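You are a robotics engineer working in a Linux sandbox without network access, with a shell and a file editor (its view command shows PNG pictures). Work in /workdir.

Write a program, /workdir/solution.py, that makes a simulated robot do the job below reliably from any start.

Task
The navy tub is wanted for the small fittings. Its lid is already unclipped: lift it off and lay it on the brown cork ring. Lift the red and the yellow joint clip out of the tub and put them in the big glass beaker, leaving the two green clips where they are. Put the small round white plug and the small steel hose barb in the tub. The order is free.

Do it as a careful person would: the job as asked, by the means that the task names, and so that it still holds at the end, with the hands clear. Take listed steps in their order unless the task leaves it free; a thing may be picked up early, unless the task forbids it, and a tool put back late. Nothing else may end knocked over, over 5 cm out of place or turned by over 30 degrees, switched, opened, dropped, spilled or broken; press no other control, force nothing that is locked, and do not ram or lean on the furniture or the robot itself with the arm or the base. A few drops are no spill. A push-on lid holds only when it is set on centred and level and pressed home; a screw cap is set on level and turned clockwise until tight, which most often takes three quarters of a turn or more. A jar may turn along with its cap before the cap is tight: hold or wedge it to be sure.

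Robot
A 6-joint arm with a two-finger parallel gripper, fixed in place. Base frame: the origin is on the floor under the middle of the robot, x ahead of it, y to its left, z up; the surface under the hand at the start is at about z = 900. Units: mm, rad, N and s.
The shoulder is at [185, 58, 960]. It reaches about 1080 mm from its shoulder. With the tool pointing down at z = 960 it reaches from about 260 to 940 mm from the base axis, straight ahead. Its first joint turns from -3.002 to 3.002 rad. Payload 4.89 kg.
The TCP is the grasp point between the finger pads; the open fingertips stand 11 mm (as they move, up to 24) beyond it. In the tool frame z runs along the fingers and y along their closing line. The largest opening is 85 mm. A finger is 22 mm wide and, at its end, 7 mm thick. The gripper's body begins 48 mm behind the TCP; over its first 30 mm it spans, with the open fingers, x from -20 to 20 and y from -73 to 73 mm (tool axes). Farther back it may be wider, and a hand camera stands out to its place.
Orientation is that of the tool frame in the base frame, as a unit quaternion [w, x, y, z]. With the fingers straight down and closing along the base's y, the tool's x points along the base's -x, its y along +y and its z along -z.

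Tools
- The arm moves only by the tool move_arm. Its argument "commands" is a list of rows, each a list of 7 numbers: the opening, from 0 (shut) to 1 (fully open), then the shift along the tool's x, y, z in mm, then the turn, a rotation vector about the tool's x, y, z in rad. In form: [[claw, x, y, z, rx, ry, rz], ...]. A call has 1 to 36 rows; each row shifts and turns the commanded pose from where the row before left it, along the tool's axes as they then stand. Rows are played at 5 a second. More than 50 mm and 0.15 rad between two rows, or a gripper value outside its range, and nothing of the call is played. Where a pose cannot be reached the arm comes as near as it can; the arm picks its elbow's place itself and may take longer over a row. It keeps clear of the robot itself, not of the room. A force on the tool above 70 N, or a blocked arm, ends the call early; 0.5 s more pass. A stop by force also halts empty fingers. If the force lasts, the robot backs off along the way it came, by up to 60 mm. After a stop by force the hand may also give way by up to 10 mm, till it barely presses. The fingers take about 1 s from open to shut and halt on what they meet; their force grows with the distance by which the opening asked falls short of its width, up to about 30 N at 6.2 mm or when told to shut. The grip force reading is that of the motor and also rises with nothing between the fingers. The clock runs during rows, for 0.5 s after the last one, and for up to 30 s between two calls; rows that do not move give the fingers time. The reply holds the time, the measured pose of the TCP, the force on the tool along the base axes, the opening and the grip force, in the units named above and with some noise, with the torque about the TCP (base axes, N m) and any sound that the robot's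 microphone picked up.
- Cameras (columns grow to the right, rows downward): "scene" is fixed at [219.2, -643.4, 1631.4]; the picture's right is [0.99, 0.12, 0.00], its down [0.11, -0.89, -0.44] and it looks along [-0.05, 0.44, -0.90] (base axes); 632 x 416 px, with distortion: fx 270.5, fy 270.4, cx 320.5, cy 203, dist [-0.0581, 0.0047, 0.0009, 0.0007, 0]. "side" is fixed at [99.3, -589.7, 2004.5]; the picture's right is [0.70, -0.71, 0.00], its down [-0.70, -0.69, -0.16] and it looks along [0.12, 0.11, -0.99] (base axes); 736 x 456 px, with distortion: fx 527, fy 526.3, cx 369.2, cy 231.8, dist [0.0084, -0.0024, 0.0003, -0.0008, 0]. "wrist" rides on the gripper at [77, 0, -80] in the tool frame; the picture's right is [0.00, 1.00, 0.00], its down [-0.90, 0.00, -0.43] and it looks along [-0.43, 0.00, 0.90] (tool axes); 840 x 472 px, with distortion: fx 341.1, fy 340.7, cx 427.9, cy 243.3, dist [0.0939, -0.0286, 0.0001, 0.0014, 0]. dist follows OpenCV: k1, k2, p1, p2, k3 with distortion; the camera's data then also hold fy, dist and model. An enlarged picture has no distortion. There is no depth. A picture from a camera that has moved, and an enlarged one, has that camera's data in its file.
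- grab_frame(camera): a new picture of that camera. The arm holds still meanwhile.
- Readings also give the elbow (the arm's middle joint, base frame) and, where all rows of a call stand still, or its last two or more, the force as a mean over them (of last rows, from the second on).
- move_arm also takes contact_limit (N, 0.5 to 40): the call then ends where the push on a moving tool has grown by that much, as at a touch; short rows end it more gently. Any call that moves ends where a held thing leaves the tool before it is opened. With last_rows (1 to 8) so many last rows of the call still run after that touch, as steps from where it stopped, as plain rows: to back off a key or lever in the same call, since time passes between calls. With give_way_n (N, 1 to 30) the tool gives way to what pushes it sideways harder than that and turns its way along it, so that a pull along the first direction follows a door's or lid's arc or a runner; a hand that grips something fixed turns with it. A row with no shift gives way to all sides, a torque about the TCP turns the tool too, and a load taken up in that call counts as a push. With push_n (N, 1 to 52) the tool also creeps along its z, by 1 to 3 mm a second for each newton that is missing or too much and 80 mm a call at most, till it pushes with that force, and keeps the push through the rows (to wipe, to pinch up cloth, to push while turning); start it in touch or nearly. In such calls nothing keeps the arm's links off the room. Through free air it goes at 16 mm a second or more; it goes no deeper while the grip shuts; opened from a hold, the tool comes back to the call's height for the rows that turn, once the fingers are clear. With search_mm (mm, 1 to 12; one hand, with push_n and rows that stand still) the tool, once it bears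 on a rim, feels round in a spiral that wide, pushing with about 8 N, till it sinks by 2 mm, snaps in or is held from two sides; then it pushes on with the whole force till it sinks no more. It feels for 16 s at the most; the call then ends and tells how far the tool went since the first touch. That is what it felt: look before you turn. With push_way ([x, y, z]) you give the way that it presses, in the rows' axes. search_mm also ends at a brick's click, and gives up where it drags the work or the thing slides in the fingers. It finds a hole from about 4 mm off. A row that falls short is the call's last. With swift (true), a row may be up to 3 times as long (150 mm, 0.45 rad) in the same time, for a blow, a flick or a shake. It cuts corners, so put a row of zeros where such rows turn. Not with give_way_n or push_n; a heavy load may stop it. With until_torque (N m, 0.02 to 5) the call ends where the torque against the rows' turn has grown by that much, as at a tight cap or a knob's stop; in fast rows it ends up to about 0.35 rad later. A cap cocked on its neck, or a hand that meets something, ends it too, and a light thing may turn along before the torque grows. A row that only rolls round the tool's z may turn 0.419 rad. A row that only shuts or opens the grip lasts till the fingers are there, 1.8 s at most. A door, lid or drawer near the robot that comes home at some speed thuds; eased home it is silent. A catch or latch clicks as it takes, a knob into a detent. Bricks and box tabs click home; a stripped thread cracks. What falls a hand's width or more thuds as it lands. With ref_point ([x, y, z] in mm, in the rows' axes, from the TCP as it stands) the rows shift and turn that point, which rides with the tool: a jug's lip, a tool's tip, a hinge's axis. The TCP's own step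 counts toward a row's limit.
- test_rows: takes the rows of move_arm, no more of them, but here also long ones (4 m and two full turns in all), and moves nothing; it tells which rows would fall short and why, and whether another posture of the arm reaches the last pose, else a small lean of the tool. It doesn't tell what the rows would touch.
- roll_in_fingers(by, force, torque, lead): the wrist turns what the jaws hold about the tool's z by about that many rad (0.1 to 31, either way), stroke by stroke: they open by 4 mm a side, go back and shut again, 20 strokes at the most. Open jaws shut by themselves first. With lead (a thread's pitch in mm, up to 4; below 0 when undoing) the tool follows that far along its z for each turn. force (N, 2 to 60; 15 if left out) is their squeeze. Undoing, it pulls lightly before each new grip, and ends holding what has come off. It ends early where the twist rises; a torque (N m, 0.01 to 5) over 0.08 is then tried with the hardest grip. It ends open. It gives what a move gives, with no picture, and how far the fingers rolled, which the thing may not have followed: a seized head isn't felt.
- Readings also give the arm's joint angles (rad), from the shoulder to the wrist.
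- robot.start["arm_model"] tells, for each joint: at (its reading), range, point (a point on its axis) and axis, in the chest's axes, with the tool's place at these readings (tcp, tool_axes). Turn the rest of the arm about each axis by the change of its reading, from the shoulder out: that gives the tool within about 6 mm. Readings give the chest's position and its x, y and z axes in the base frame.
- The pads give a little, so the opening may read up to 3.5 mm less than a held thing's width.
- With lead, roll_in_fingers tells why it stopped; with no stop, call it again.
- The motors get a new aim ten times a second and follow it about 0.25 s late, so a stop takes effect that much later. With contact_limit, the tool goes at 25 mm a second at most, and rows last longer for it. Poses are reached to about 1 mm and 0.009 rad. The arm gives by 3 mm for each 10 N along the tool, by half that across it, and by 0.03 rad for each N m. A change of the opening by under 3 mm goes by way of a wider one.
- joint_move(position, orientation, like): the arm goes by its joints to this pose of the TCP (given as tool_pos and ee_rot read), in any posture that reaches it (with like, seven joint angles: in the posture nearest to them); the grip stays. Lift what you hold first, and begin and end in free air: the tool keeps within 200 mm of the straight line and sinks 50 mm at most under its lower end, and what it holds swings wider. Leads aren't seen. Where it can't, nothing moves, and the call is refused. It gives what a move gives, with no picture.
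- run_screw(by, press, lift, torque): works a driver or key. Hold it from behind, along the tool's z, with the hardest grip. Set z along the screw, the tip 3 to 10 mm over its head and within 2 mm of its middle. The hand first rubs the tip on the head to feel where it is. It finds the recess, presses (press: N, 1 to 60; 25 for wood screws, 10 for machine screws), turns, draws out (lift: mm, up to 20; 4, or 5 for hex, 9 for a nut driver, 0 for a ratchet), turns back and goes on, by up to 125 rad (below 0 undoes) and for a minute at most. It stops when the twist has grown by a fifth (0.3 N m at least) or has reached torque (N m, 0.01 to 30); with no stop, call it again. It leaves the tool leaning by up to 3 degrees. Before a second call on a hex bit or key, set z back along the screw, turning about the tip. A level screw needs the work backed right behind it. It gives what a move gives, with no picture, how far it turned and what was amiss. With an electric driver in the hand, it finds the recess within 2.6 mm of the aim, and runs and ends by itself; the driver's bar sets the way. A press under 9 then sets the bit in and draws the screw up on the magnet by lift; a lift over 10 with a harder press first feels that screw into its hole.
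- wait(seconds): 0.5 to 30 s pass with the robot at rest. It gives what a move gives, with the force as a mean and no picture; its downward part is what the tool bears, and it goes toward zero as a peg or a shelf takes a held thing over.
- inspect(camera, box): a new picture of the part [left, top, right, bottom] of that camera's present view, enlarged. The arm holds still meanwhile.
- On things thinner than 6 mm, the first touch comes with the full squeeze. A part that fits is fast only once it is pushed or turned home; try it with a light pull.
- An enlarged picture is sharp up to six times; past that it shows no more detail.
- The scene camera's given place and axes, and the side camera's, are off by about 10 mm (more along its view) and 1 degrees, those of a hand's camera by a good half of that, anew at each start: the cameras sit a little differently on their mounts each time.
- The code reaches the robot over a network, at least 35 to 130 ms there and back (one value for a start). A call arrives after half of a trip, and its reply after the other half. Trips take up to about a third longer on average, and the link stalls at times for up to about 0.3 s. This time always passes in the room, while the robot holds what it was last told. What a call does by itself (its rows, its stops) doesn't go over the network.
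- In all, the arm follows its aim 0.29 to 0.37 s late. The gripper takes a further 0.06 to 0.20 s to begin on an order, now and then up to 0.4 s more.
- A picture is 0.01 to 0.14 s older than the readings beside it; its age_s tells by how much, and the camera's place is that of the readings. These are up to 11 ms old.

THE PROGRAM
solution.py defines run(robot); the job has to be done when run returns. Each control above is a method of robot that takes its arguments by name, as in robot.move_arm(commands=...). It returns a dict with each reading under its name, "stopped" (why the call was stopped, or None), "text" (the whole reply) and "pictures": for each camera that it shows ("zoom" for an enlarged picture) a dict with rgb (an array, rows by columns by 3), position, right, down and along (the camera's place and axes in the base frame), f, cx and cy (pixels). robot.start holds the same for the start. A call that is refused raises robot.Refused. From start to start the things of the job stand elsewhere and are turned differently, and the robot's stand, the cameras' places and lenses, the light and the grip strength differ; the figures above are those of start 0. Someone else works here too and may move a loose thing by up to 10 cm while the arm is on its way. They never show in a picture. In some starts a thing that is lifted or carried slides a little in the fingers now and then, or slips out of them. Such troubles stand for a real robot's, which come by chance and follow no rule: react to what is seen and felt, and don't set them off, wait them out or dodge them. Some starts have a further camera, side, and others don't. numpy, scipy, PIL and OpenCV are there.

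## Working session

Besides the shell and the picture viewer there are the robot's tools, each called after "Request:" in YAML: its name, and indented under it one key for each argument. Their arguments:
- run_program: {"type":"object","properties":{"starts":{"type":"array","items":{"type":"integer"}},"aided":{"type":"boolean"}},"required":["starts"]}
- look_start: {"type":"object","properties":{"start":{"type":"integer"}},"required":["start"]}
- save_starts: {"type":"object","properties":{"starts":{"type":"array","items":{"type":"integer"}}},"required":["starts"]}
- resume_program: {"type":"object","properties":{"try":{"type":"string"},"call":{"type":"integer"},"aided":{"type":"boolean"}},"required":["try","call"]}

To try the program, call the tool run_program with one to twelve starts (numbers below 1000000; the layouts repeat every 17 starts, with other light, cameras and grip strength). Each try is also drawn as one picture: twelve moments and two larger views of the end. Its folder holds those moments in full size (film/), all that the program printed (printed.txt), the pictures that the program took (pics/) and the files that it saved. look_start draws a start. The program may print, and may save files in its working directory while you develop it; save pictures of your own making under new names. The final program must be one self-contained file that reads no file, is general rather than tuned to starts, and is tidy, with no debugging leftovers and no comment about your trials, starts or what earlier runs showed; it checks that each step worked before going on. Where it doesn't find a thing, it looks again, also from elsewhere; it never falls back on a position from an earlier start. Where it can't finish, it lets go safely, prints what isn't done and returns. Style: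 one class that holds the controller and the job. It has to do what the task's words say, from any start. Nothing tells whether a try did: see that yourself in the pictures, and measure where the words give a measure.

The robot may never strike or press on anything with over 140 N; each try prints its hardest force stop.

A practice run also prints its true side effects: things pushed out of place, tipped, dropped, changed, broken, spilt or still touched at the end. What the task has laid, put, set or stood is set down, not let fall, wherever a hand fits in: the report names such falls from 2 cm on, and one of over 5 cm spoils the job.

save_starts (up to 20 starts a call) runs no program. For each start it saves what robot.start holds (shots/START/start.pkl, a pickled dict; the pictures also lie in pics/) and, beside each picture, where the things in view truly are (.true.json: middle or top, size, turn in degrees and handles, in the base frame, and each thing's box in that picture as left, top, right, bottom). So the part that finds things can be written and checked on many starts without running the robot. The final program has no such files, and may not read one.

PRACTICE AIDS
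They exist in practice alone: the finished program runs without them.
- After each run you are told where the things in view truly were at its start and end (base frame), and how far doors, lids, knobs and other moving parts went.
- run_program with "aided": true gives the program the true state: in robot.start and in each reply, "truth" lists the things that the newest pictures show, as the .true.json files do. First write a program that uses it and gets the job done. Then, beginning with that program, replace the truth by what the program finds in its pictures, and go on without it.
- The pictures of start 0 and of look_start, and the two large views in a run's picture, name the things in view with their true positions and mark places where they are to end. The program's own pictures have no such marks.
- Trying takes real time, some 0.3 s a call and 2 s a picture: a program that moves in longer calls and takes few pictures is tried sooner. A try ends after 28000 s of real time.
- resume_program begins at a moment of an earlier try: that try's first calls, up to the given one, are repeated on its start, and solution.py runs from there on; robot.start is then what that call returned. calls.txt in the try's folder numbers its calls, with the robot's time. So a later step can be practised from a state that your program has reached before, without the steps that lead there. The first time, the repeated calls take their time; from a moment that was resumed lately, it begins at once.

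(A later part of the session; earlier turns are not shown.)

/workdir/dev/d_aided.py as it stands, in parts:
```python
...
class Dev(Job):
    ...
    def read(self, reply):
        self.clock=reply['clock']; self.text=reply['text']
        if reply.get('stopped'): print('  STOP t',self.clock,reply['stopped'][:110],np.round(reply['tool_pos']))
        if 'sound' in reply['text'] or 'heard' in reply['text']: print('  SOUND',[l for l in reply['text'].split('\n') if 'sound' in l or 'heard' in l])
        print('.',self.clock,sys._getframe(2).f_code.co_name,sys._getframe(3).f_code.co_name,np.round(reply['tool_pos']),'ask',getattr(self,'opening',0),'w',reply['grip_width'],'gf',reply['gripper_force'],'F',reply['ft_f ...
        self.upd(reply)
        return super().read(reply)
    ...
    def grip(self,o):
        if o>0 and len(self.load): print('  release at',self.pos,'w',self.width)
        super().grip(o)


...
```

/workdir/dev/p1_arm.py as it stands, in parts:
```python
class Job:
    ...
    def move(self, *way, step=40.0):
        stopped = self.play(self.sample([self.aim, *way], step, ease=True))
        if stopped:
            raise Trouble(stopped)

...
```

```bash
cd /workdir && ls && ls dev runs && cat dev/p0_head.py dev/p1_arm.py
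```

```text
dev
pics
runs
shots
solution.py
start0
dev:
base.py
d_aided.py
d_exp.py
e1.py
e2.py
e3.py
e4.py
hose.py
kin.py
m0.png
m12.png
m6.png
mast.py
mont.py
p0_head.py
p1_arm.py
p3_job.py
summ.py
t.png
tile.py
vt.py

runs:
002_start2
003_start2
004_start2
005_start2
006_start2
007_start6
008_start6
009_start6
010_start6
011_start0
011_start1
011_start6
011_start7
012_start7
"""Lay the tub's lid on the cork ring, move the red and the yellow clip into the
beaker, and put the plug and the hose barb in the tub.  Units: mm, rad, N, s."""

import cv2
import numpy as np
from scipy import ndimage, optimize
from scipy.spatial.transform import Rotation

UP = np.array([0.0, 0.0, 1.0])
BENCH = 900.0
FULL_OPEN = 85.0

# Sizes of the things: half length, half width, corner radius, height.
LID = (105.5, 78.0, 20.0, 6.0)
TUB = (103.5, 76.0, 18.0, 40.0)
TUB_FLOOR = 4.0
RING = (56.0, 56.0, 56.0, 30.0)
BEAKER = (44.5, 44.5, 44.5, 120.0)
BEAKER_BORE = 41.0
SMALL = {"red clip": (16.0, 18.0), "yellow clip": (16.0, 18.0), "green clip": (16.0, 18.0),
         "plug": (13.5, 20.0), "barb": (10.5, 26.0)}  # radius, height

# Fixed lab gear over the bench, as chains of balls: (behind the tub's place, left of it,
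# height over the bench, radius).  The vacuum hose, its valves, and the evaporator.
GEAR = (((-118, -300, 579, 27), (-157, -175, 582, 27), (-146, -100, 551, 27), (-117, 0, 479, 27),
         (-83, 100, 404, 27), (-50, 200, 356, 27), (-37, 275, 332, 27)),
        ((-140, 266, 355, 30), (-60, 310, 360, 45), (-40, 270, 0, 20)),
        ((-63, -430, 160, 75), (-63, -430, 600, 90)),
        ((-60, -640, 40, 170), (-60, -640, 160, 150)))

# The robot's own mast stops the first joint (wrist drawn in, wrist far out); its head is a ball.
MAST_STOP = (-1.83, -1.915)
HEAD = (-70.0, -200.0, 1570.0, 188.0)

PINCH_DEPTH = 16.0  # how far the pads reach over the lid's edge
PINCH_OPEN = 26.0


class Trouble(Exception):
    """A step did not work; the job looks again and tries anew."""


def unit(v):
    return np.asarray(v, float) / np.linalg.norm(v)


def heading(angle):
    return np.array([np.cos(angle), np.sin(angle), 0.0])


def bearing(v):
    return float(np.arctan2(v[1], v[0]))


def wrap(angle):
    return (angle + np.pi) % (2 * np.pi) - np.pi


def turn(axis, angle):
    return Rotation.from_rotvec(np.asarray(axis, float) * angle).as_matrix()


def at_height(p, z):
    return np.array([p[0], p[1], z], float)


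def apart(a, b):
    return float(np.hypot(a[0] - b[0], a[1] - b[1]))


def tip_reach(width):
    """How far the fingertips stand beyond the TCP at this opening."""
    return np.sqrt(57.5 ** 2 - (width / 2 - 5.7) ** 2) - 33.0


class Job:
    """The controller and the job.

    A pose is (position, rotation matrix).  A thing is a dict with "pos" (the middle of its
    underside), "yaw" (the way across its width) and "size" (as LID).
    """

    def __init__(self, robot):
        self.robot = robot
        self.read(robot.start)
        self.aim = (self.pos, self.rot)
        self.opening = self.width
        self.things = {}
        self.gear = np.zeros((0, 4))
        self.clutter = np.zeros((0, 2))
        self.load = np.zeros((0, 4))
        self.mount = np.zeros(6)
        model = robot.start["arm_model"]
        point, side = np.array(model["point"]), np.array(model["axis"][1])
        self.shoulder = np.array(robot.start["chest position"]) + point[0]
        self.side_step = (point[5] - point[0]) @ side
        self.upper_arm, self.forearm, self.wrist_link = (
            np.linalg.norm(np.cross(point[b] - point[a], side)) for a, b in ((1, 3), (3, 4), (4, 5)))
        self.hand_length = abs((np.array(model["tcp"]) - point[5]) @ np.array(model["axis"][6]))
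        self.joint_range = np.array(model["range"])

    # ------------------------------------------------------------------ the arm's shape

    def solve(self, pose, flipped):
        """Joint angles and balls (x, y, z, r) round the links, or None out of easy reach.

        With the wrist flipped, its first joint lies above a level tool instead of below it.
        """
        pos, rot = pose
        tool = rot[:, 2]
        centre = pos - tool * self.hand_length - self.shoulder
        distance = np.hypot(centre[0], centre[1])
        if distance < self.side_step + 40:
            return None
        q1 = bearing(centre) - np.arcsin(self.side_step / distance)
        out, left = heading(q1), heading(q1 + np.pi / 2)
        q5 = np.arccos(np.clip(tool @ left, -1, 1)) * (-1 if flipped else 1)
        if abs(np.sin(q5)) < 0.3:
            return None
        sink = (tool - left * (tool @ left)) / np.sin(q5)
        pitch = np.arctan2(-sink @ out, -sink[2])
        link = out * np.cos(pitch) - UP * np.sin(pitch)
        q6 = np.arctan2(np.cross(rot[:, 0], link) @ tool, -link @ rot[:, 0])
        wrist = centre - link * self.wrist_link
        a, b, x, z = self.upper_arm, self.forearm, wrist @ out, wrist[2]
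        bend = (x * x + z * z - a * a - b * b) / (2 * a * b)
        if abs(bend) > np.cos(0.3):
            return None
        q3 = np.arccos(bend)
        q2 = np.arctan2(x, z) - np.arctan2(b * np.sin(q3), a + b * bend)
        q4 = wrap(q2 + q3 - pitch - 1.8) + 1.8
        joints = np.array([wrap(q1), q2, 0.0, q3, q4, q5, q6])
        inside = np.abs(joints - self.joint_range.mean(1)) <= np.ptp(self.joint_range, axis=1) * 0.485
        if not inside.all() or joints[0] < MAST_STOP[int(x > 330)]:
            return None
        elbow = a * (out * np.sin(q2) + UP * np.cos(q2))
        corner = wrist - left * self.side_step
        links = np.vstack([np.linspace(centre, wrist - link * 20, 5),
                           np.linspace(wrist, corner - left * 15, 5), np.linspace(corner, elbow, 10)])
        links += self.shoulder
        if np.linalg.norm(links - HEAD[:3], axis=1).min() < HEAD[3]:
            return None
        return joints, np.column_stack([links, np.full(len(links), 44.0)])

    @staticmethod
    def hand_balls(width):
        """Balls round the fingers, the hand and its camera, in the tool frame."""
        half, tip = width / 2, tip_reach(width)
        swing = 0.7 - np.arcsin((half - 5.7) / 57.5) - 0.12
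        knuckle_y, knuckle_z = 30.6 + 31.7 * np.cos(swing), -83.5 + 31.7 * np.sin(swing)
        finger = [(7.5, half + 3.5, tip - 3.5, 3.7), (5.5, half + 7.5, tip - 13, 6), (5.5, half + 8, tip - 22, 6),
                  (5.5, half + 9, tip - 33, 6), (13, half + 8, tip - 44, 7), (7, half + 17, tip - 46, 7),
                  (7, half + 25.5, tip - 51, 7), (7, (half + 25.5 + knuckle_y) / 2, (tip - 51 + knuckle_z) / 2, 7),
                  (7, knuckle_y, knuckle_z, 7)]
        balls = [(x * i, y * j, z, r) for x, y, z, r in finger for i in (-1, 1) for j in (-1, 1)]
        balls += [(0, 0, -72, 24)] + [(0, 0, z, 39) for z in (-105, -130, -155, -185, -215, -245, -262)]
        balls += [(84, 0, -94, 26), (52, 0, -110, 16), (-50, 0, -100, 24)]
        return np.array(balls, float)

    @staticmethod
    def gap_to(thing, points, hollow=False):
        """Distances from points to an upright rounded box, or to its walls alone."""
        length, width, corner, height = thing["size"]
        d = points - thing["pos"]
        x = np.abs(d @ heading(thing["yaw"] + np.pi / 2)) - length + corner
        y = np.abs(d @ heading(thing["yaw"])) - width + corner
        flat = np.hypot(np.maximum(x, 0), np.maximum(y, 0)) + np.minimum(np.maximum(x, y), 0) - corner
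        if hollow:
            flat = np.abs(flat + 1.5) - 1.5
        over = np.maximum(d[:, 2] - height, -d[:, 2])
        return np.hypot(np.maximum(flat, 0), np.maximum(over, 0)) + np.minimum(np.maximum(flat, over), 0)

    def balls_at(self, pose, width):
        balls = np.vstack([self.hand_balls(width), self.load])
        return np.column_stack([balls[:, :3] @ pose[1].T + pose[0], balls[:, 3]])

    def clearance(self, poses, width, flipped, skip=(), wary=0.0):
        """The least gap between the robot with its load and the room over these poses.

        With wary, the beaker counts as that much wider, since someone may have moved it.
        """
        balls = []
        for pose in poses:
            arm = self.solve(pose, flipped)
            if arm is None:
                return -1000.0
            balls += [arm[1], self.balls_at(pose, width)]
        balls = np.vstack(balls)
        points, gaps = balls[:, :3], [np.full(len(balls), 1000.0)]
        for name, thing in self.things.items():
            if name not in skip:
                if name == "beaker":
                    thing = dict(thing, size=np.add(thing["size"], (wary + 4, wary + 4, wary + 4, 0)))
                gaps.append(self.gap_to(thing, points, hollow=name == "tub"))
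        if len(self.gear):
            gaps.append((np.linalg.norm(points[:, None] - self.gear[:, :3], axis=2) - self.gear[:, 3]).min(1))
        return float((np.min(gaps, axis=0) - balls[:, 3]).min())

    def upright(self, pos, closing=None):
        """The pose at pos with the fingers down, leaning only as far as the reach needs.

        The fingers close along the bearing closing; the camera stays on the robot's side.
        """
        radial = bearing(pos - self.shoulder)
        yaw = radial if closing is None else radial + wrap(2 * (closing - np.pi / 2 - radial)) / 2
        rot = np.column_stack([-heading(yaw), heading(yaw + np.pi / 2), -UP])
        for lean in np.radians(np.arange(0, 45, 2)):
            for axis in (radial - np.pi / 2, radial + np.pi):
                pose = (np.array(pos, float), turn(heading(axis), lean) @ rot)
                arm = self.solve(pose, False)
                if arm is not None and arm[0][3] > 0.45:
                    return pose
        raise Trouble("a place is out of reach")

    # ------------------------------------------------------------------ moving

    def read(self, reply):
        w, x, y, z = reply["ee_rot"]
        self.pos = np.array(reply["tool_pos"], float)
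        self.rot = Rotation.from_quat([x, y, z, w]).as_matrix()
        self.width = reply["grip_width"]
        self.flipped = reply["joint angles"][5] < 0
        return reply

    @staticmethod
    def between(a, b, share):
        swing = Rotation.from_matrix(a[1].T @ b[1]).as_rotvec()
        return a[0] + (b[0] - a[0]) * share, a[1] @ turn(swing, share)

    def sample(self, way, step, ease=False):
        """Poses along the way, at most step apart; with ease, closer together at its ends."""
        lengths = [max(np.linalg.norm(b[0] - a[0]), 320 * Rotation.from_matrix(a[1].T @ b[1]).magnitude(), 1e-6)
                   for a, b in zip(way, way[1:])]
        marks = np.concatenate([[0], np.cumsum(lengths)])
        count = int(np.ceil(marks[-1] / step))
        strides = [0.3, 0.7] + [1] * max(count - 2, 0) + [0.6, 0.3, 0.1] if ease else [1] * count
        poses = []
        for s in np.cumsum(strides) / np.sum(strides) * marks[-1]:
            i = min(np.searchsorted(marks, s), len(lengths)) - 1
            poses.append(self.between(way[i], way[i + 1], (s - marks[i]) / lengths[i]))
        return poses

    def play(self, poses, **limits):
        """Plays one row for each pose.  Returns why the arm stopped early, or None."""
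        for first in range(0, len(poses), 36):
            rows = []
            for pos, rot in poses[first:first + 36]:
                shift = self.aim[1].T @ (pos - self.aim[0])
                swing = Rotation.from_matrix(self.aim[1].T @ rot).as_rotvec()
                rows.append([float(v) for v in (min(self.opening / FULL_OPEN, 1.0), *shift, *swing)])
                self.aim = (pos, rot)
            reply = self.read(self.robot.move_arm(commands=rows, **limits))
            stopped = reply["stopped"]
            if stopped or "out of reach" in reply["text"] or np.linalg.norm(self.pos - self.aim[0]) > 8:
                self.aim = (self.pos, self.rot)
                return stopped or "the arm fell short"
        return None

    def move(self, *way, step=40.0):
        stopped = self.play(self.sample([self.aim, *way], step, ease=True))
        if stopped:
            raise Trouble(stopped)

    def feel(self, *way, step=5.0, force=3.0):
        """Moves slowly and stops at a touch.  Returns how much of the way is left."""
        self.play(self.sample([self.aim, *way], step), contact_limit=force)
        return float(np.linalg.norm(way[-1][0] - self.aim[0]))

    def grip(self, opening):
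        self.opening = float(np.clip(opening, 0, FULL_OPEN))
        self.play([self.aim])

    def shifted(self, shift):
        return self.aim[0] + shift, self.aim[1]

    def route(self, goal, start=None, flipped=None, skip=()):
        """The way to goal with the best clearance, and that clearance.

        Ways are tried at several heights, straight or by the tub's front right corner,
        where the hose overhead is highest.
        """
        start = start or self.aim
        flipped = self.flipped if flipped is None else flipped
        ends = [self.solve(pose, flipped) for pose in (start, goal)]
        half = self.between(start, goal, 0.5)[1]
        middle = (start[0] + goal[0]) / 2
        vias = [middle] + ([self.gate] if len(self.gear) else [])
        options = []
        for via in vias:
            for height in BENCH + np.array([90.0, 140.0, 185.0]):
                pos, rot = at_height(via, max(height, middle[2] if via is middle else 0)), half
                if not flipped and all(ends):
                    try:
                        rot = self.upright(pos)[1]
                    except Trouble:
                        continue
                    roll = (ends[0][0][6] + ends[1][0][6]) / 2 - self.solve((pos, rot), False)[0][6]
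                    rot = rot @ turn(UP, roll)
                first, last = ((at_height(p, max(p[2], height)), r) for p, r in (start, goal))
                for way in ([(pos, rot), goal], [first, (pos, rot), goal], [(pos, rot), last, goal],
                            [first, (pos, rot), last, goal]):
                    length = sum(np.linalg.norm(b[0] - a[0]) for a, b in zip([start] + way, way))
                    options.append((length + height, way))
        best = (-np.inf, None, None)
        for _, way in sorted(options, key=lambda option: option[0]):
            poses = self.sample([start] + way, 30.0)
            gap = self.clearance(poses, self.width, flipped, skip)
            score = min(gap, 18.0)
            if score > best[0] - 4:
                score += 4 * (self.clearance(poses, self.width, flipped, skip, wary=100.0) > min(gap, 8.0) - 1)
            if score > best[0] + 0.5:
                best = (score, way, gap)
            if score >= 22:
                break
        return best[1:]

    def travel(self, goal, step=40.0, skip=()):
        way, gap = self.route(goal, skip=skip)
        if gap < min(0.0, self.clearance([self.aim], self.width, self.flipped, skip) - 1):
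            raise Trouble("there is no free way")
        self.move(*way, step=step)

    def change_posture(self, pose, flipped):
        """Goes by the joints to this pose, which flips the wrist over or back."""
        x, y, z, w = Rotation.from_matrix(pose[1]).as_quat()
        stopped = self.read(self.robot.joint_move(
            position=pose[0].tolist(), orientation=[float(v) for v in (w, x, y, z)],
            like=self.solve(pose, flipped)[0].tolist()))["stopped"]
        self.aim = (self.pos, self.rot) if stopped else pose
        if stopped or self.flipped != flipped:
            raise Trouble("the wrist did not turn over")

    def place_gear(self, tub):
        back, left = heading(tub["yaw"]), heading(tub["yaw"] + np.pi / 2)
        origin = at_height(tub["pos"], BENCH)
        balls = np.vstack([np.linspace(a, b, 6) for chain in GEAR for a, b in zip(chain, chain[1:])])
        self.gear = np.column_stack([origin + balls[:, :3] @ np.array([back, left, UP]), balls[:, 3]])
        self.gate = origin - back * 90 - left * 110
```

```bash
cd /workdir && cat dev/p3_job.py dev/d_aided.py
```

```text
    # ------------------------------------------------------------------ the lid

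    @staticmethod
    def pinch_pose(edge, yaw, hold, pitch, width, gap=0.0):
        """The pose with the lower pad gap under the point edge of a lid that points along yaw.

        hold is (place along the edge, skew of the fingers, side of the camera).
        """
        _, skew, side = hold
        along, across = heading(yaw + skew), heading(yaw + skew + np.pi / 2) * side
        rot = turn(heading(yaw + np.pi / 2), pitch) @ np.column_stack([across, UP * side, along])
        return edge - rot[:, 2] * (tip_reach(width) - PINCH_DEPTH) + rot[:, 1] * side * (width / 2 - gap), rot

    def lifting_poses(self, lid, hold, pitch):
        """Poses to hover, slide over the edge, close in, tilt the lid, and raise it."""
        yaw, back = lid["yaw"], heading(lid["yaw"] + hold[1])
        edge = lid["pos"] - heading(yaw) * LID[1] + heading(yaw + np.pi / 2) * hold[0]
        rise = 15 + 160 * (pitch - np.radians(23))
        tilt = np.arcsin(rise / 150)
        return [self.pinch_pose(edge + shift, yaw, hold, angle, width, gap) for shift, angle, width, gap in (
            (UP * 90 - back * 25, np.radians(35), PINCH_OPEN, 6), (UP * 8 - back * 24, pitch, PINCH_OPEN, 6),
            (UP * 0, pitch, PINCH_OPEN, 6), (UP * 0, pitch, 15, 0), (UP * rise, tilt + 0.02, 9, 0),
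            (UP * (rise + 50), tilt, LID[3], 0))]

    def laying_poses(self, middle, yaw, hold, pitch):
        """Poses to hover, touch the ring's far rim, lower the loose lid flat, and draw back."""
        back, left = heading(yaw), heading(yaw + np.pi / 2)
        ring = self.things["ring"]
        reach = RING[0] - 4 + (ring["pos"] - middle) @ back
        pivot = at_height(middle, BENCH + RING[3]) + back * reach + left * hold[0]
        tilt = np.radians(14)

        def edge(angle):
            return pivot - (back * np.cos(angle) - UP * np.sin(angle)) * (LID[1] + reach)

        away = -heading(yaw + hold[1])
        return [self.pinch_pose(point, yaw, hold, angle, width, gap) for point, angle, width, gap in (
            (edge(tilt) + UP * 60, tilt, LID[3], 0), (edge(tilt), tilt, LID[3], 0), (edge(tilt), tilt, 16, 0),
            (edge(tilt / 2), (tilt + pitch) / 2, 16, 0), (edge(tilt / 2), (tilt + pitch) / 2, 24, 0),
            (edge(0), pitch, 24, 0), (edge(0), pitch, 24, 4), (edge(0) + away * 24, pitch, 24, 4),
            (edge(0) + away * 30 + UP * 90, pitch, 24, 4))]

    def bench_gap(self, pose, width):
        """How far the hand stays over the bench and whatever else lies on it."""
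        balls = self.balls_at(pose, width)
        gaps = balls[:, 2] - balls[:, 3] - BENCH
        if len(self.clutter):
            aside = np.linalg.norm(balls[:, None, :2] - self.clutter, axis=2).min(1) - balls[:, 3] - 4
            gaps = np.minimum(gaps, np.maximum(aside, gaps - 20))
        return gaps.min()

    def plan_lifting(self):
        lid, best = self.things["lid"], (-np.inf, None)
        for along in (0, -15, 15, -30, 30, -45, 45, -60, 60, -72, 72):
            for skew in np.radians([0, 12, 24]) * -np.sign(along or 1):
                for side in (1, -1):
                    for pitch in np.radians([23, 29, 36]):
                        hold = (along, skew, side)
                        cost = abs(along) * 0.06 + abs(skew) * 4 + (pitch - 0.4) * 35 + (side < 0) * 0.2
                        if 15 - cost < best[0]:
                            continue
                        poses = self.lifting_poses(lid, hold, pitch)
                        gap = min(self.clearance(poses[:3], PINCH_OPEN, True, ("lid", "tub")),
                                  self.clearance(poses[3:], 10, True, ("lid", "tub")),
                                  self.bench_gap(poses[2], PINCH_OPEN) + 8)
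                        if min(gap, 15) - cost > best[0]:
                            best = (min(gap, 15) - cost, (hold, pitch, gap))
        if best[1] is None or best[1][2] < 2:
            raise Trouble("the lid's edge is hemmed in")
        return best[1][:2]

    def plan_laying(self, hold, present):
        """Where, which way round and how steeply to lay the lid so that all stays clear."""
        ring, best = self.things["ring"], (-np.inf, None)
        load, self.load = self.load, np.zeros((0, 4))
        outline = self.outline(LID, 48)
        for swing in np.radians(sorted(range(-75, 76, 5), key=abs)):
            yaw = present + swing
            for shift in [UP * 0] + [heading(a) * r for r in (8, 16) for a in np.arange(8) * np.pi / 4 + yaw]:
                middle = at_height(ring["pos"] + shift, BENCH + RING[3])
                rim = middle + outline @ turn(UP, yaw).T
                room = min(self.gap_to(thing, rim - UP * 8).min() * (1 if name in ("tub", "beaker") else 0.4)
                           for name, thing in self.things.items() if name not in ("ring", "lid"))
                for pitch in np.radians([29, 36]):
                    cost = abs(swing) * 3 + np.linalg.norm(shift) * 0.45 + (pitch - 0.5) * 15
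                    if min(room, 16) - cost <= best[0]:
                        continue
                    poses = self.laying_poses(middle, yaw, hold, pitch)
                    gap = min(self.clearance(poses[:2] + poses[6:], 24, True, ("lid", "ring")), room,
                              self.bench_gap(poses[6], 24) + 8)
                    if min(gap, 16) - cost > best[0] and self.reachable(poses[0], poses[6]):
                        best = (min(gap, 16) - cost, (middle, yaw, pitch, gap))
        self.load = load
        if best[1] is None or best[1][3] < -5:
            raise Trouble("there is no room for the lid on the ring")
        return best[1][:3]

    def reachable(self, *poses):
        """Whether the flipped wrist keeps clear of the robot's own shoulder and upper arm."""
        for pose in poses:
            joints, links = self.solve(pose, True)
            out, left = heading(joints[0]), heading(joints[0] + np.pi / 2)
            root = self.shoulder + left * self.side_step
            body = np.vstack([np.linspace(root, root + 300 * (out * np.sin(joints[1]) + UP * np.cos(joints[1])), 7),
                              self.shoulder, self.shoulder - UP * 80])
            wrist = np.vstack([links[:5, :3], pose[0] - pose[1][:, 2] * (self.hand_length + 20)])
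            if np.linalg.norm(wrist[:, None] - body, axis=2).min() < 135:
                return False
        return True

    @staticmethod
    def outline(size, count):
        """Points round a rounded box, with x across its width and y along its length."""
        length, width, corner, _ = size
        angles = np.linspace(0, np.pi / 2, 9)
        arcs = [np.column_stack([np.cos(angles + k * np.pi / 2), np.sin(angles + k * np.pi / 2)]) * corner
                + np.array([width - corner, length - corner]) * signs
                for k, signs in enumerate(((1, 1), (-1, 1), (-1, -1), (1, -1)))]
        loop = np.vstack(arcs + [arcs[0][:1]])
        marks = np.concatenate([[0], np.cumsum(np.linalg.norm(np.diff(loop, axis=0), axis=1))])
        spots = np.linspace(0, marks[-1], count, endpoint=False)
        return np.column_stack([np.interp(spots, marks, loop[:, 0]), np.interp(spots, marks, loop[:, 1]), spots * 0])

    def open_air(self, flipped):
        """A pose high over the bench's front, where the wrist has room to turn over."""
        yaw = bearing(self.gate - self.shoulder)
        if not flipped:
            return self.upright(at_height(self.shoulder + heading(yaw) * 420, BENCH + 300))
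        edge = at_height(self.shoulder + heading(yaw) * 560, BENCH + 260)
        return self.pinch_pose(edge, yaw, (0, 0, 1), np.radians(25), PINCH_OPEN)

    def take_posture(self, flipped):
        if self.flipped != flipped:
            self.travel(self.open_air(self.flipped))
            self.change_posture(self.open_air(flipped), flipped)

    def lift_lid(self):
        self.grip(PINCH_OPEN)
        self.take_posture(True)
        for _ in range(4):
            seen = {name: thing["pos"] for name, thing in self.things.items()}
            hold, pitch = self.plan_lifting()
            self.travel(self.lifting_poses(self.things["lid"], hold, pitch)[0])
            self.see_lid()
            if all(apart(self.things[name]["pos"], pos) < 10 for name, pos in seen.items()):
                break
        _, before, around, closed, tilted, raised = self.lifting_poses(self.things["lid"], hold, pitch)
        self.move(self.between(self.aim, before, 0.6), step=25)
        if self.feel(before, around) > 4:
            self.move(self.shifted(UP * 10 - heading(self.things["lid"]["yaw"]) * 25), step=10)
            self.move(self.shifted(UP * 80), step=20)
            raise Trouble("the hand met something on its way to the lid's edge")
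        self.opening = 15
        self.move(closed, step=5)
        self.opening = 9
        self.move(tilted, step=16)
        self.grip(0)
        self.move(raised, step=12)
        if not 3 < self.width < 10:
            raise Trouble("the lid is not in the fingers")
        lid = self.things.pop("lid")
        flat = self.pinch_pose(heading(np.pi / 2) * hold[0] - heading(0) * LID[1], 0.0, hold, 0.0, LID[3])
        rim = (self.outline(LID, 28) + UP * 3 - flat[0]) @ flat[1]
        self.load = np.column_stack([rim, np.full(len(rim), 4.0)])
        return hold, lid["yaw"]

    def lay_lid(self, hold, yaw):
        for _ in range(4):
            seen = self.things["ring"]["pos"]
            middle, facing, pitch = self.plan_laying(hold, yaw)
            self.travel(self.laying_poses(middle, facing, hold, pitch)[0], step=25)
            self.see_ring()
            if apart(self.things["ring"]["pos"], seen) < 6:
                break
        middle = middle + self.things["ring"]["pos"] - seen
        _, touch, loose, half, looser, flat, free, back, clear = self.laying_poses(middle, facing, hold, pitch)
        if self.width < 3:
            raise Trouble("the lid has left the fingers")
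        self.move(self.between(self.aim, touch, 0.7), step=15)
        self.feel(touch, step=4)
        self.load = np.zeros((0, 4))
        self.things["lid"] = {"pos": middle, "yaw": facing, "size": LID}
        self.opening = 16
        self.move(loose, half, step=14)
        self.opening = 24
        self.move(looser, flat, free, step=14)
        self.move(back, step=8)
        self.move(clear, step=25)

    # ------------------------------------------------------------------ the small things

    def grasp_pose(self, name):
        """The pose and opening that take a small thing with the most room round the fingers."""
        thing, best = self.things[name], (-np.inf, None)
        for closing, width, cost in thing["grips"]:
            for spare in (20, 14, 9):
                tips = thing["pos"] + UP * thing["bite"]
                rot = self.upright(tips + UP * 24, closing)[1]
                pose = (tips - rot[:, 2] * tip_reach(width), rot)
                gap = self.clearance([pose], width + spare, False, (name,))
                score = min(gap, 8) + spare * 0.25 - cost
                if score > best[0]:
                    best = (score, (pose, width + spare, gap))
        if best[1][2] < -3:
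            raise Trouble(f"the {name} is hemmed in")
        return best[1][:2]

    def over(self, pose):
        """The pose above this one from which the hand comes down on it."""
        pos = at_height(pose[0], max(BENCH + 92, pose[0][2] + 45))
        return self.upright(pos, bearing(pose[1][:, 1]))

    def pick(self, name):
        for _ in range(4):
            seen = self.things[name]["pos"]
            pose, opening = self.grasp_pose(name)
            self.opening = max(opening, 60)
            self.travel(self.over(pose))
            self.see_small(name)
            if apart(self.things[name]["pos"], seen) < 8:
                break
        pose, self.opening = self.grasp_pose(name)
        above = self.over(pose)
        self.move(above, self.between(above, pose, 0.25), step=15)
        if self.feel(pose) > 5:
            self.move(above, step=15)
            raise Trouble(f"the fingers met something on their way down to the {name}")
        self.grip(0)
        thing = self.things.pop(name)
        self.hang = self.pos[2] - thing["pos"][2]
        self.held_rot = self.aim[1]
        self.load = np.array([[0, 0, self.hang - 12, 14.0]])
        self.move(above, step=15)
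        if self.width < 6:
            raise Trouble(f"the {name} is not in the fingers")

    def put_in_beaker(self, name):
        for _ in range(4):
            seen = self.things["beaker"]["pos"]
            self.travel(self.upright(seen + UP * (BEAKER[3] + 65)), step=30)
            self.see_beaker()
            if apart(self.things["beaker"]["pos"], seen) < 8:
                break
        if self.width < 6:
            raise Trouble(f"the {name} has left the fingers")
        rim = self.things["beaker"]["pos"] + UP * BEAKER[3]
        release = self.width + 6
        balls = self.hand_balls(release)
        wide = balls[np.hypot(balls[:, 0], balls[:, 1]) + balls[:, 3] > BEAKER_BORE - 2]
        above, low = (self.upright(rim + UP * z) for z in (65, (wide[:, 2] + wide[:, 3]).max() + 2))
        self.move(above, self.upright(rim + UP * (self.hang + 10)), step=15)
        if self.feel(low) > 12:
            self.move(above, step=15)
            raise Trouble("the hand met the beaker's rim")
        self.grip(release)
        self.load = np.zeros((0, 4))
        self.play([self.aim] * 2)
        self.move(above, step=12)

    def free_spot(self, name):
        """The pose that stands the held thing on the tub's floor with the most room."""
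        tub, best = self.things["tub"], (-np.inf, None)
        for x in range(-40, 41, 10):
            for y in range(-60, 41, 10):
                spot = tub["pos"] + heading(tub["yaw"]) * x + heading(tub["yaw"] + np.pi / 2) * y
                for closing in tub["yaw"] + np.array([np.pi / 2, np.pi / 4, -np.pi / 4]):
                    cost = np.hypot(x, y) * 0.04 + x * 0.02 + (closing < tub["yaw"] + 1)
                    if 15 - cost > best[0]:
                        pose = self.upright(spot + UP * (TUB_FLOOR + self.hang), closing)
                        gap = self.clearance([pose, self.over(pose)], self.width + 12, False)
                        if min(gap, 15) - cost > best[0]:
                            best = (min(gap, 15) - cost, pose)
        return best[1]

    def put_in_tub(self, name):
        for _ in range(4):
            seen = self.things["tub"]["pos"]
            self.travel(self.over(self.free_spot(name)), step=30)
            self.see_tub()
            if apart(self.things["tub"]["pos"], seen) < 8:
                break
        if self.width < 6:
            raise Trouble(f"the {name} has left the fingers")
        pose = self.free_spot(name)
        above = self.over(pose)
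        self.move(above, self.between(above, pose, 0.5), step=15)
        self.feel((pose[0] - UP * 3, pose[1]), step=3)
        radius, height = SMALL[name]
        self.things[name] = {"pos": at_height(self.pos + self.rot[:, 2] * self.hang, BENCH + TUB_FLOOR),
                             "yaw": 0.0, "size": (radius, radius, radius, height)}
        self.grip(self.width + 12)
        self.load = np.zeros((0, 4))
        self.move(above, step=12)

    def do(self):
        self.survey()
        self.lay_lid(*self.lift_lid())
        self.take_posture(False)
        self.opening = FULL_OPEN
        self.see_laid_lid()
        for name in ("red clip", "yellow clip"):
            self.opening = FULL_OPEN
            self.travel(self.upright(self.things["tub"]["pos"] + UP * 100 - heading(self.things["tub"]["yaw"] + np.pi / 2) * 15))
            self.see_tub()
            self.pick(name)
            self.put_in_beaker(name)
            self.see_beaker()
        for name in ("plug", "barb"):
            self.opening = FULL_OPEN
            self.look_down_on(name)
            self.pick(name)
            self.put_in_tub(name)
            self.see_tub()
        self.travel(self.open_air(False))


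import pickle, traceback, builtins, sys
LOG=open('log.txt','w')
def print(*a): builtins.print(*a,file=LOG,flush=True)
class Dev(Job):
    n=0
    def read(self, reply):
        self.clock=reply['clock']; self.text=reply['text']
        if reply.get('stopped'): print('  STOP t',self.clock,reply['stopped'][:110],np.round(reply['tool_pos']))
        if 'sound' in reply['text'] or 'heard' in reply['text']: print('  SOUND',[l for l in reply['text'].split('\n') if 'sound' in l or 'heard' in l])
        print('.',self.clock,sys._getframe(2).f_code.co_name,sys._getframe(3).f_code.co_name,np.round(reply['tool_pos']),'ask',getattr(self,'opening',0),'w',reply['grip_width'],'gf',reply['gripper_force'],'F',reply['ft_force'])
        self.upd(reply)
        return super().read(reply)
    def upd(self,o):
        if not hasattr(self,'T'): self.T={}
        self.clips=[t for t in o.get('truth') or [] if t['name']=='joint clip'] or getattr(self,'clips',[])
        for t in o.get('truth') or []: self.T[t['name']]=t
    def snap(self,tag,cam='wrist',box=None):
        o=self.robot.grab_frame(camera=cam) if box is None else self.robot.inspect(camera=cam,box=box)
        self.upd(o); p=list(o['pictures'].values())[0]
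        q=dict(p); q['rgb']=cv2.imencode('.png',p['rgb'])[1]
        pickle.dump(dict(pic=q,pos=self.pos,rot=self.rot,width=self.width,truth=o.get('truth'),tag=tag),open(f'v{self.n:02d}_{tag}.pkl','wb')); self.n+=1
        return p
    def take(self,name):
        full={'lid':'navy tub lid','tub':'navy clip tub','ring':'cork ring','beaker':'big beaker','plug':'white blanking plug','barb':'steel hose barb'}[name]
        self.put(name,self.T[full])
    def put(self,name,t):
        pos=at_height(t['centre'],t['foot_top_z'][0]); yaw=np.radians(t['yaw']+90)
        if name in ('lid','tub') and heading(yaw)@pos<0: yaw+=np.pi
        size={'lid':LID,'tub':TUB,'ring':RING,'beaker':BEAKER}.get(name) or (SMALL[name.rstrip('12')][0],)*3+(SMALL[name.rstrip('12')][1],)
        th=dict(pos=pos,yaw=yaw,size=size)
        if 'clip' in name: th.update(grips=[(yaw+np.pi/2+d,32,abs(d)*6) for d in (0,.3,-.3)],bite=7)
        if name=='plug': th.update(grips=[(bearing(pos)+np.pi/2+d,27,abs(d)) for d in (0,.5,-.5,1,-1,1.5)],bite=4)
        if name=='barb': th.update(grips=[(yaw+d*np.pi/3,18,abs(np.cos(yaw+d*np.pi/3-bearing(pos)))) for d in (0,1,2)],bite=2)
        if name in self.things and apart(self.things[name]['pos'],pos)>5: print('  MOVED',name,'t',self.clock,np.round(self.things[name]['pos']),'->',pos,'tcp',np.round(self.pos))
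        self.things[name]=th
    def survey(self):
        for n in ('lid','tub','ring','beaker','plug','barb'): self.take(n)
        self.place_gear(dict(self.things['tub'],yaw=self.things['lid']['yaw']))
        a=bearing(self.things['lid']['pos']-self.shoulder)
        spots=[(0.4,380,330),(-0.1,450,290),(-0.55,430,280)]
        if bearing(self.pos-self.shoulder)<a-0.15: spots=spots[::-1]
        for d,r,z in spots:
            self.travel(self.upright(at_height(self.shoulder+heading(a+d)*r,BENCH+z))); self.snap('survey')
        for n in ('lid','tub','ring','beaker','plug','barb'): self.take(n)
    def see_lid(self):
        self.snap('lid'); self.take('lid'); self.take('ring'); self.take('tub'); self.take('beaker')
    def see_ring(self):
        self.snap('ring'); self.take('ring'); self.take('beaker'); print('  held lid',self.T['navy tub lid'],self.width)
    def see_laid_lid(self):
        self.travel(self.upright(at_height(self.things['lid']['pos']-unit(at_height(self.things['lid']['pos'],0))*60,BENCH+200))); self.snap('laid'); self.take('lid'); print('  LAID',self.T['navy tub lid'],self.things['ring']['pos'])
    def see_beaker(self):
        self.snap('beaker'); self.take('beaker')
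    def see_tub(self,tag='tub'):
        p=self.snap(tag); self.take('tub'); k=0
        for t in self.clips:
            if 'box' not in t or apart(t['centre'],self.things['tub']['pos'])>110 or t['centre'][2]>930: continue
            l,tp,r,b=np.maximum(t['box'],0); h=cv2.cvtColor(np.ascontiguousarray(p['rgb'][tp:b+1,l:r+1]),cv2.COLOR_RGB2HSV).reshape(-1,3); h=h[(h[:,1]>110)&(h[:,2]>50)][:,0]
            c=[((h<9)|(h>170)).sum(),((h>12)&(h<34)).sum(),((h>45)&(h<90)).sum()]
            if max(c)<30: continue
            name=['red clip','yellow clip','green clip'][int(np.argmax(c))]
            if name=='green clip': name+='1' if (t['centre']-self.things['tub']['pos'])@heading(self.things['tub']['yaw']+np.pi/2)>0 else '2'
            if name not in self.things:
                d=(t['centre']-self.things['tub']['pos'])@turn(UP,self.things['tub']['yaw']); print('  clip',name,np.round(d),round(t['yaw']-np.degrees(self.things['tub']['yaw'])))
            self.put(name,t)
    def see_small(self,name):
        if 'clip' in name: self.see_tub('clip')
        else: self.snap('hover_'+name); self.take(name)
    def look_down_on(self,name):
        for _ in range(3):
            p=self.things[name]['pos']; self.travel(self.upright(at_height(p+unit(at_height(p-self.shoulder,0))*77,BENCH+110)))
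            self.snap('down_'+name); self.snap('zoom_'+name,box=[308,10,548,170]); self.take(name)
            if apart(p,self.things[name]['pos'])<10: break
    def plan_lifting(self):
        r=super().plan_lifting(); print('  lift plan',np.round(r[0],2),round(np.degrees(r[1]))); return r
    def plan_laying(self,hold,present):
        r=super().plan_laying(hold,present); print('  lay plan',np.round(r[0]-self.things['ring']['pos']),round(np.degrees(r[1]-present)),round(np.degrees(r[2]))); return r
    def route(self,*a,**k):
        r=super().route(*a,**k)
        if r[1]<10: print('  route gap',round(r[1],1),'to',np.round(a[0][0]))
        return r
    def pick(self,name):
        super().pick(name); print('  picked',name,'t',self.clock,'w',self.width,'hang',round(self.hang,1))
    def grip(self,o):
        if o>0 and len(self.load): print('  release at',self.pos,'w',self.width)
        super().grip(o)


def run(robot):
    j=Dev(robot)
    try: j.do()
    except Trouble as e:
        print('TROUBLE',e,'t',j.clock,j.pos,j.width); print([f.name for f in traceback.extract_tb(e.__traceback__)]); print(j.text)
        builtins.print('TROUBLE',e); j.snap('trouble'); j.read(j.robot.wait(seconds=2)); j.snap('trouble'); j.snap('trouble_scene','scene'); print(j.T['navy tub lid'],j.clips)
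```

```bash
cd /workdir && cat runs/012_start7/log.txt | cut -c1-260 | tail -32; python3 - <<'E'
import re
s=open('dev/p3_job.py').read()
old="""        self.opening = 9
        self.move(tilted, step=16)
        self.grip(0)
        self.move(raised, step=12)
"""
new="""        self.opening = 0
        self.move(tilted, raised, step=22)
"""
assert old in s
open('dev/p3_job.py','w').write(s.replace(old,new))
E
cat dev/p0_head.py dev/p1_arm.py dev/p3_job.py dev/d_aided.py > solution.py
```

```text
. 25.2 run <module> [ 538. -559.  951.] ask 0 w 14.8 gf 0.0 F [-1.1, 0.1, -0.7]
. 26.8 run <module> [ 538. -559.  953.] ask 9 w 10.4 gf 11.0 F [0.6, 0.2, 0.7]
{'name': 'navy tub lid', 'centre': [598.0, -619.0, 945.0], 'size': [211.0, 156.0, 6.0], 'yaw': -135.0, 'tilt': 2, 'foot_top_z': [940.0, 951.0]}
  STOP t 28.7 stopped in row 1: the held thing left the tool; the commanded pose is now the measured one [ 537. -558.  954.]
. 28.7 run <module> [ 537. -558.  954.] ask 9 w 9.1 gf 1.2 F [0.6, 0.0, 0.2]
{'name': 'navy tub lid', 'centre': [598.0, -620.0, 946.0], 'size': [211.0, 156.0, 6.0], 'yaw': -135.0, 'tilt': 3, 'foot_top_z': [939.0, 953.0]}
. 29.9 run <module> [ 537. -558.  955.] ask 9 w 8.8 gf 0.0 F [0.3, -0.3, 0.3]
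{'name': 'navy tub lid', 'centre': [598.0, -620.0, 947.0], 'size': [211.0, 156.0, 6.0], 'yaw': -135.0, 'tilt': 3, 'foot_top_z': [938.0, 955.0]}
. 30.9 run <module> [ 538. -557.  957.] ask 9 w 8.8 gf 0.3 F [-0.1, 0.3, -0.5]
{'name': 'navy tub lid', 'centre': [599.0, -620.0, 948.0], 'size': [211.0, 156.0, 6.0], 'yaw': -136.0, 'tilt': 4, 'foot_top_z': [938.0, 957.0]}
. 32.0 run <module> [ 536. -558.  958.] ask 9 w 8.8 gf 0.0 F [0.4, 0.0, -0.1]
{'name': 'navy tub lid', 'centre': [598.0, -620.0, 948.0], 'size': [211.0, 156.0, 6.0], 'yaw': -135.0, 'tilt': 5, 'foot_top_z': [938.0, 958.0]}
. 33.2 run <module> [ 536. -557.  961.] ask 9 w 8.8 gf 0.4 F [0.0, 0.3, -0.4]
{'name': 'navy tub lid', 'centre': [592.0, -624.0, 946.0], 'size': [211.0, 156.0, 6.0], 'yaw': -136.0, 'tilt': 12, 'foot_top_z': [917.0, 976.0]}
. 34.7 grip grip [ 536. -557.  961.] ask 0.0 w 5.5 gf 23.4 F [-0.2, 0.9, 0.4]
{'name': 'navy tub lid', 'centre': [593.0, -624.0, 951.0], 'size': [211.0, 156.0, 6.0], 'yaw': -137.0, 'tilt': 6, 'foot_top_z': [938.0, 963.0]}
. 36.6 run <module> [ 536. -557. 1009.] ask 0.0 w 5.5 gf 22.8 F [0.5, -0.3, 0.0]
{'name': 'navy tub lid', 'centre': [593.0, -625.0, 1001.0], 'size': [211.0, 156.0, 6.0], 'yaw': -137.0, 'tilt': 5, 'foot_top_z': [990.0, 1011.0]}
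```

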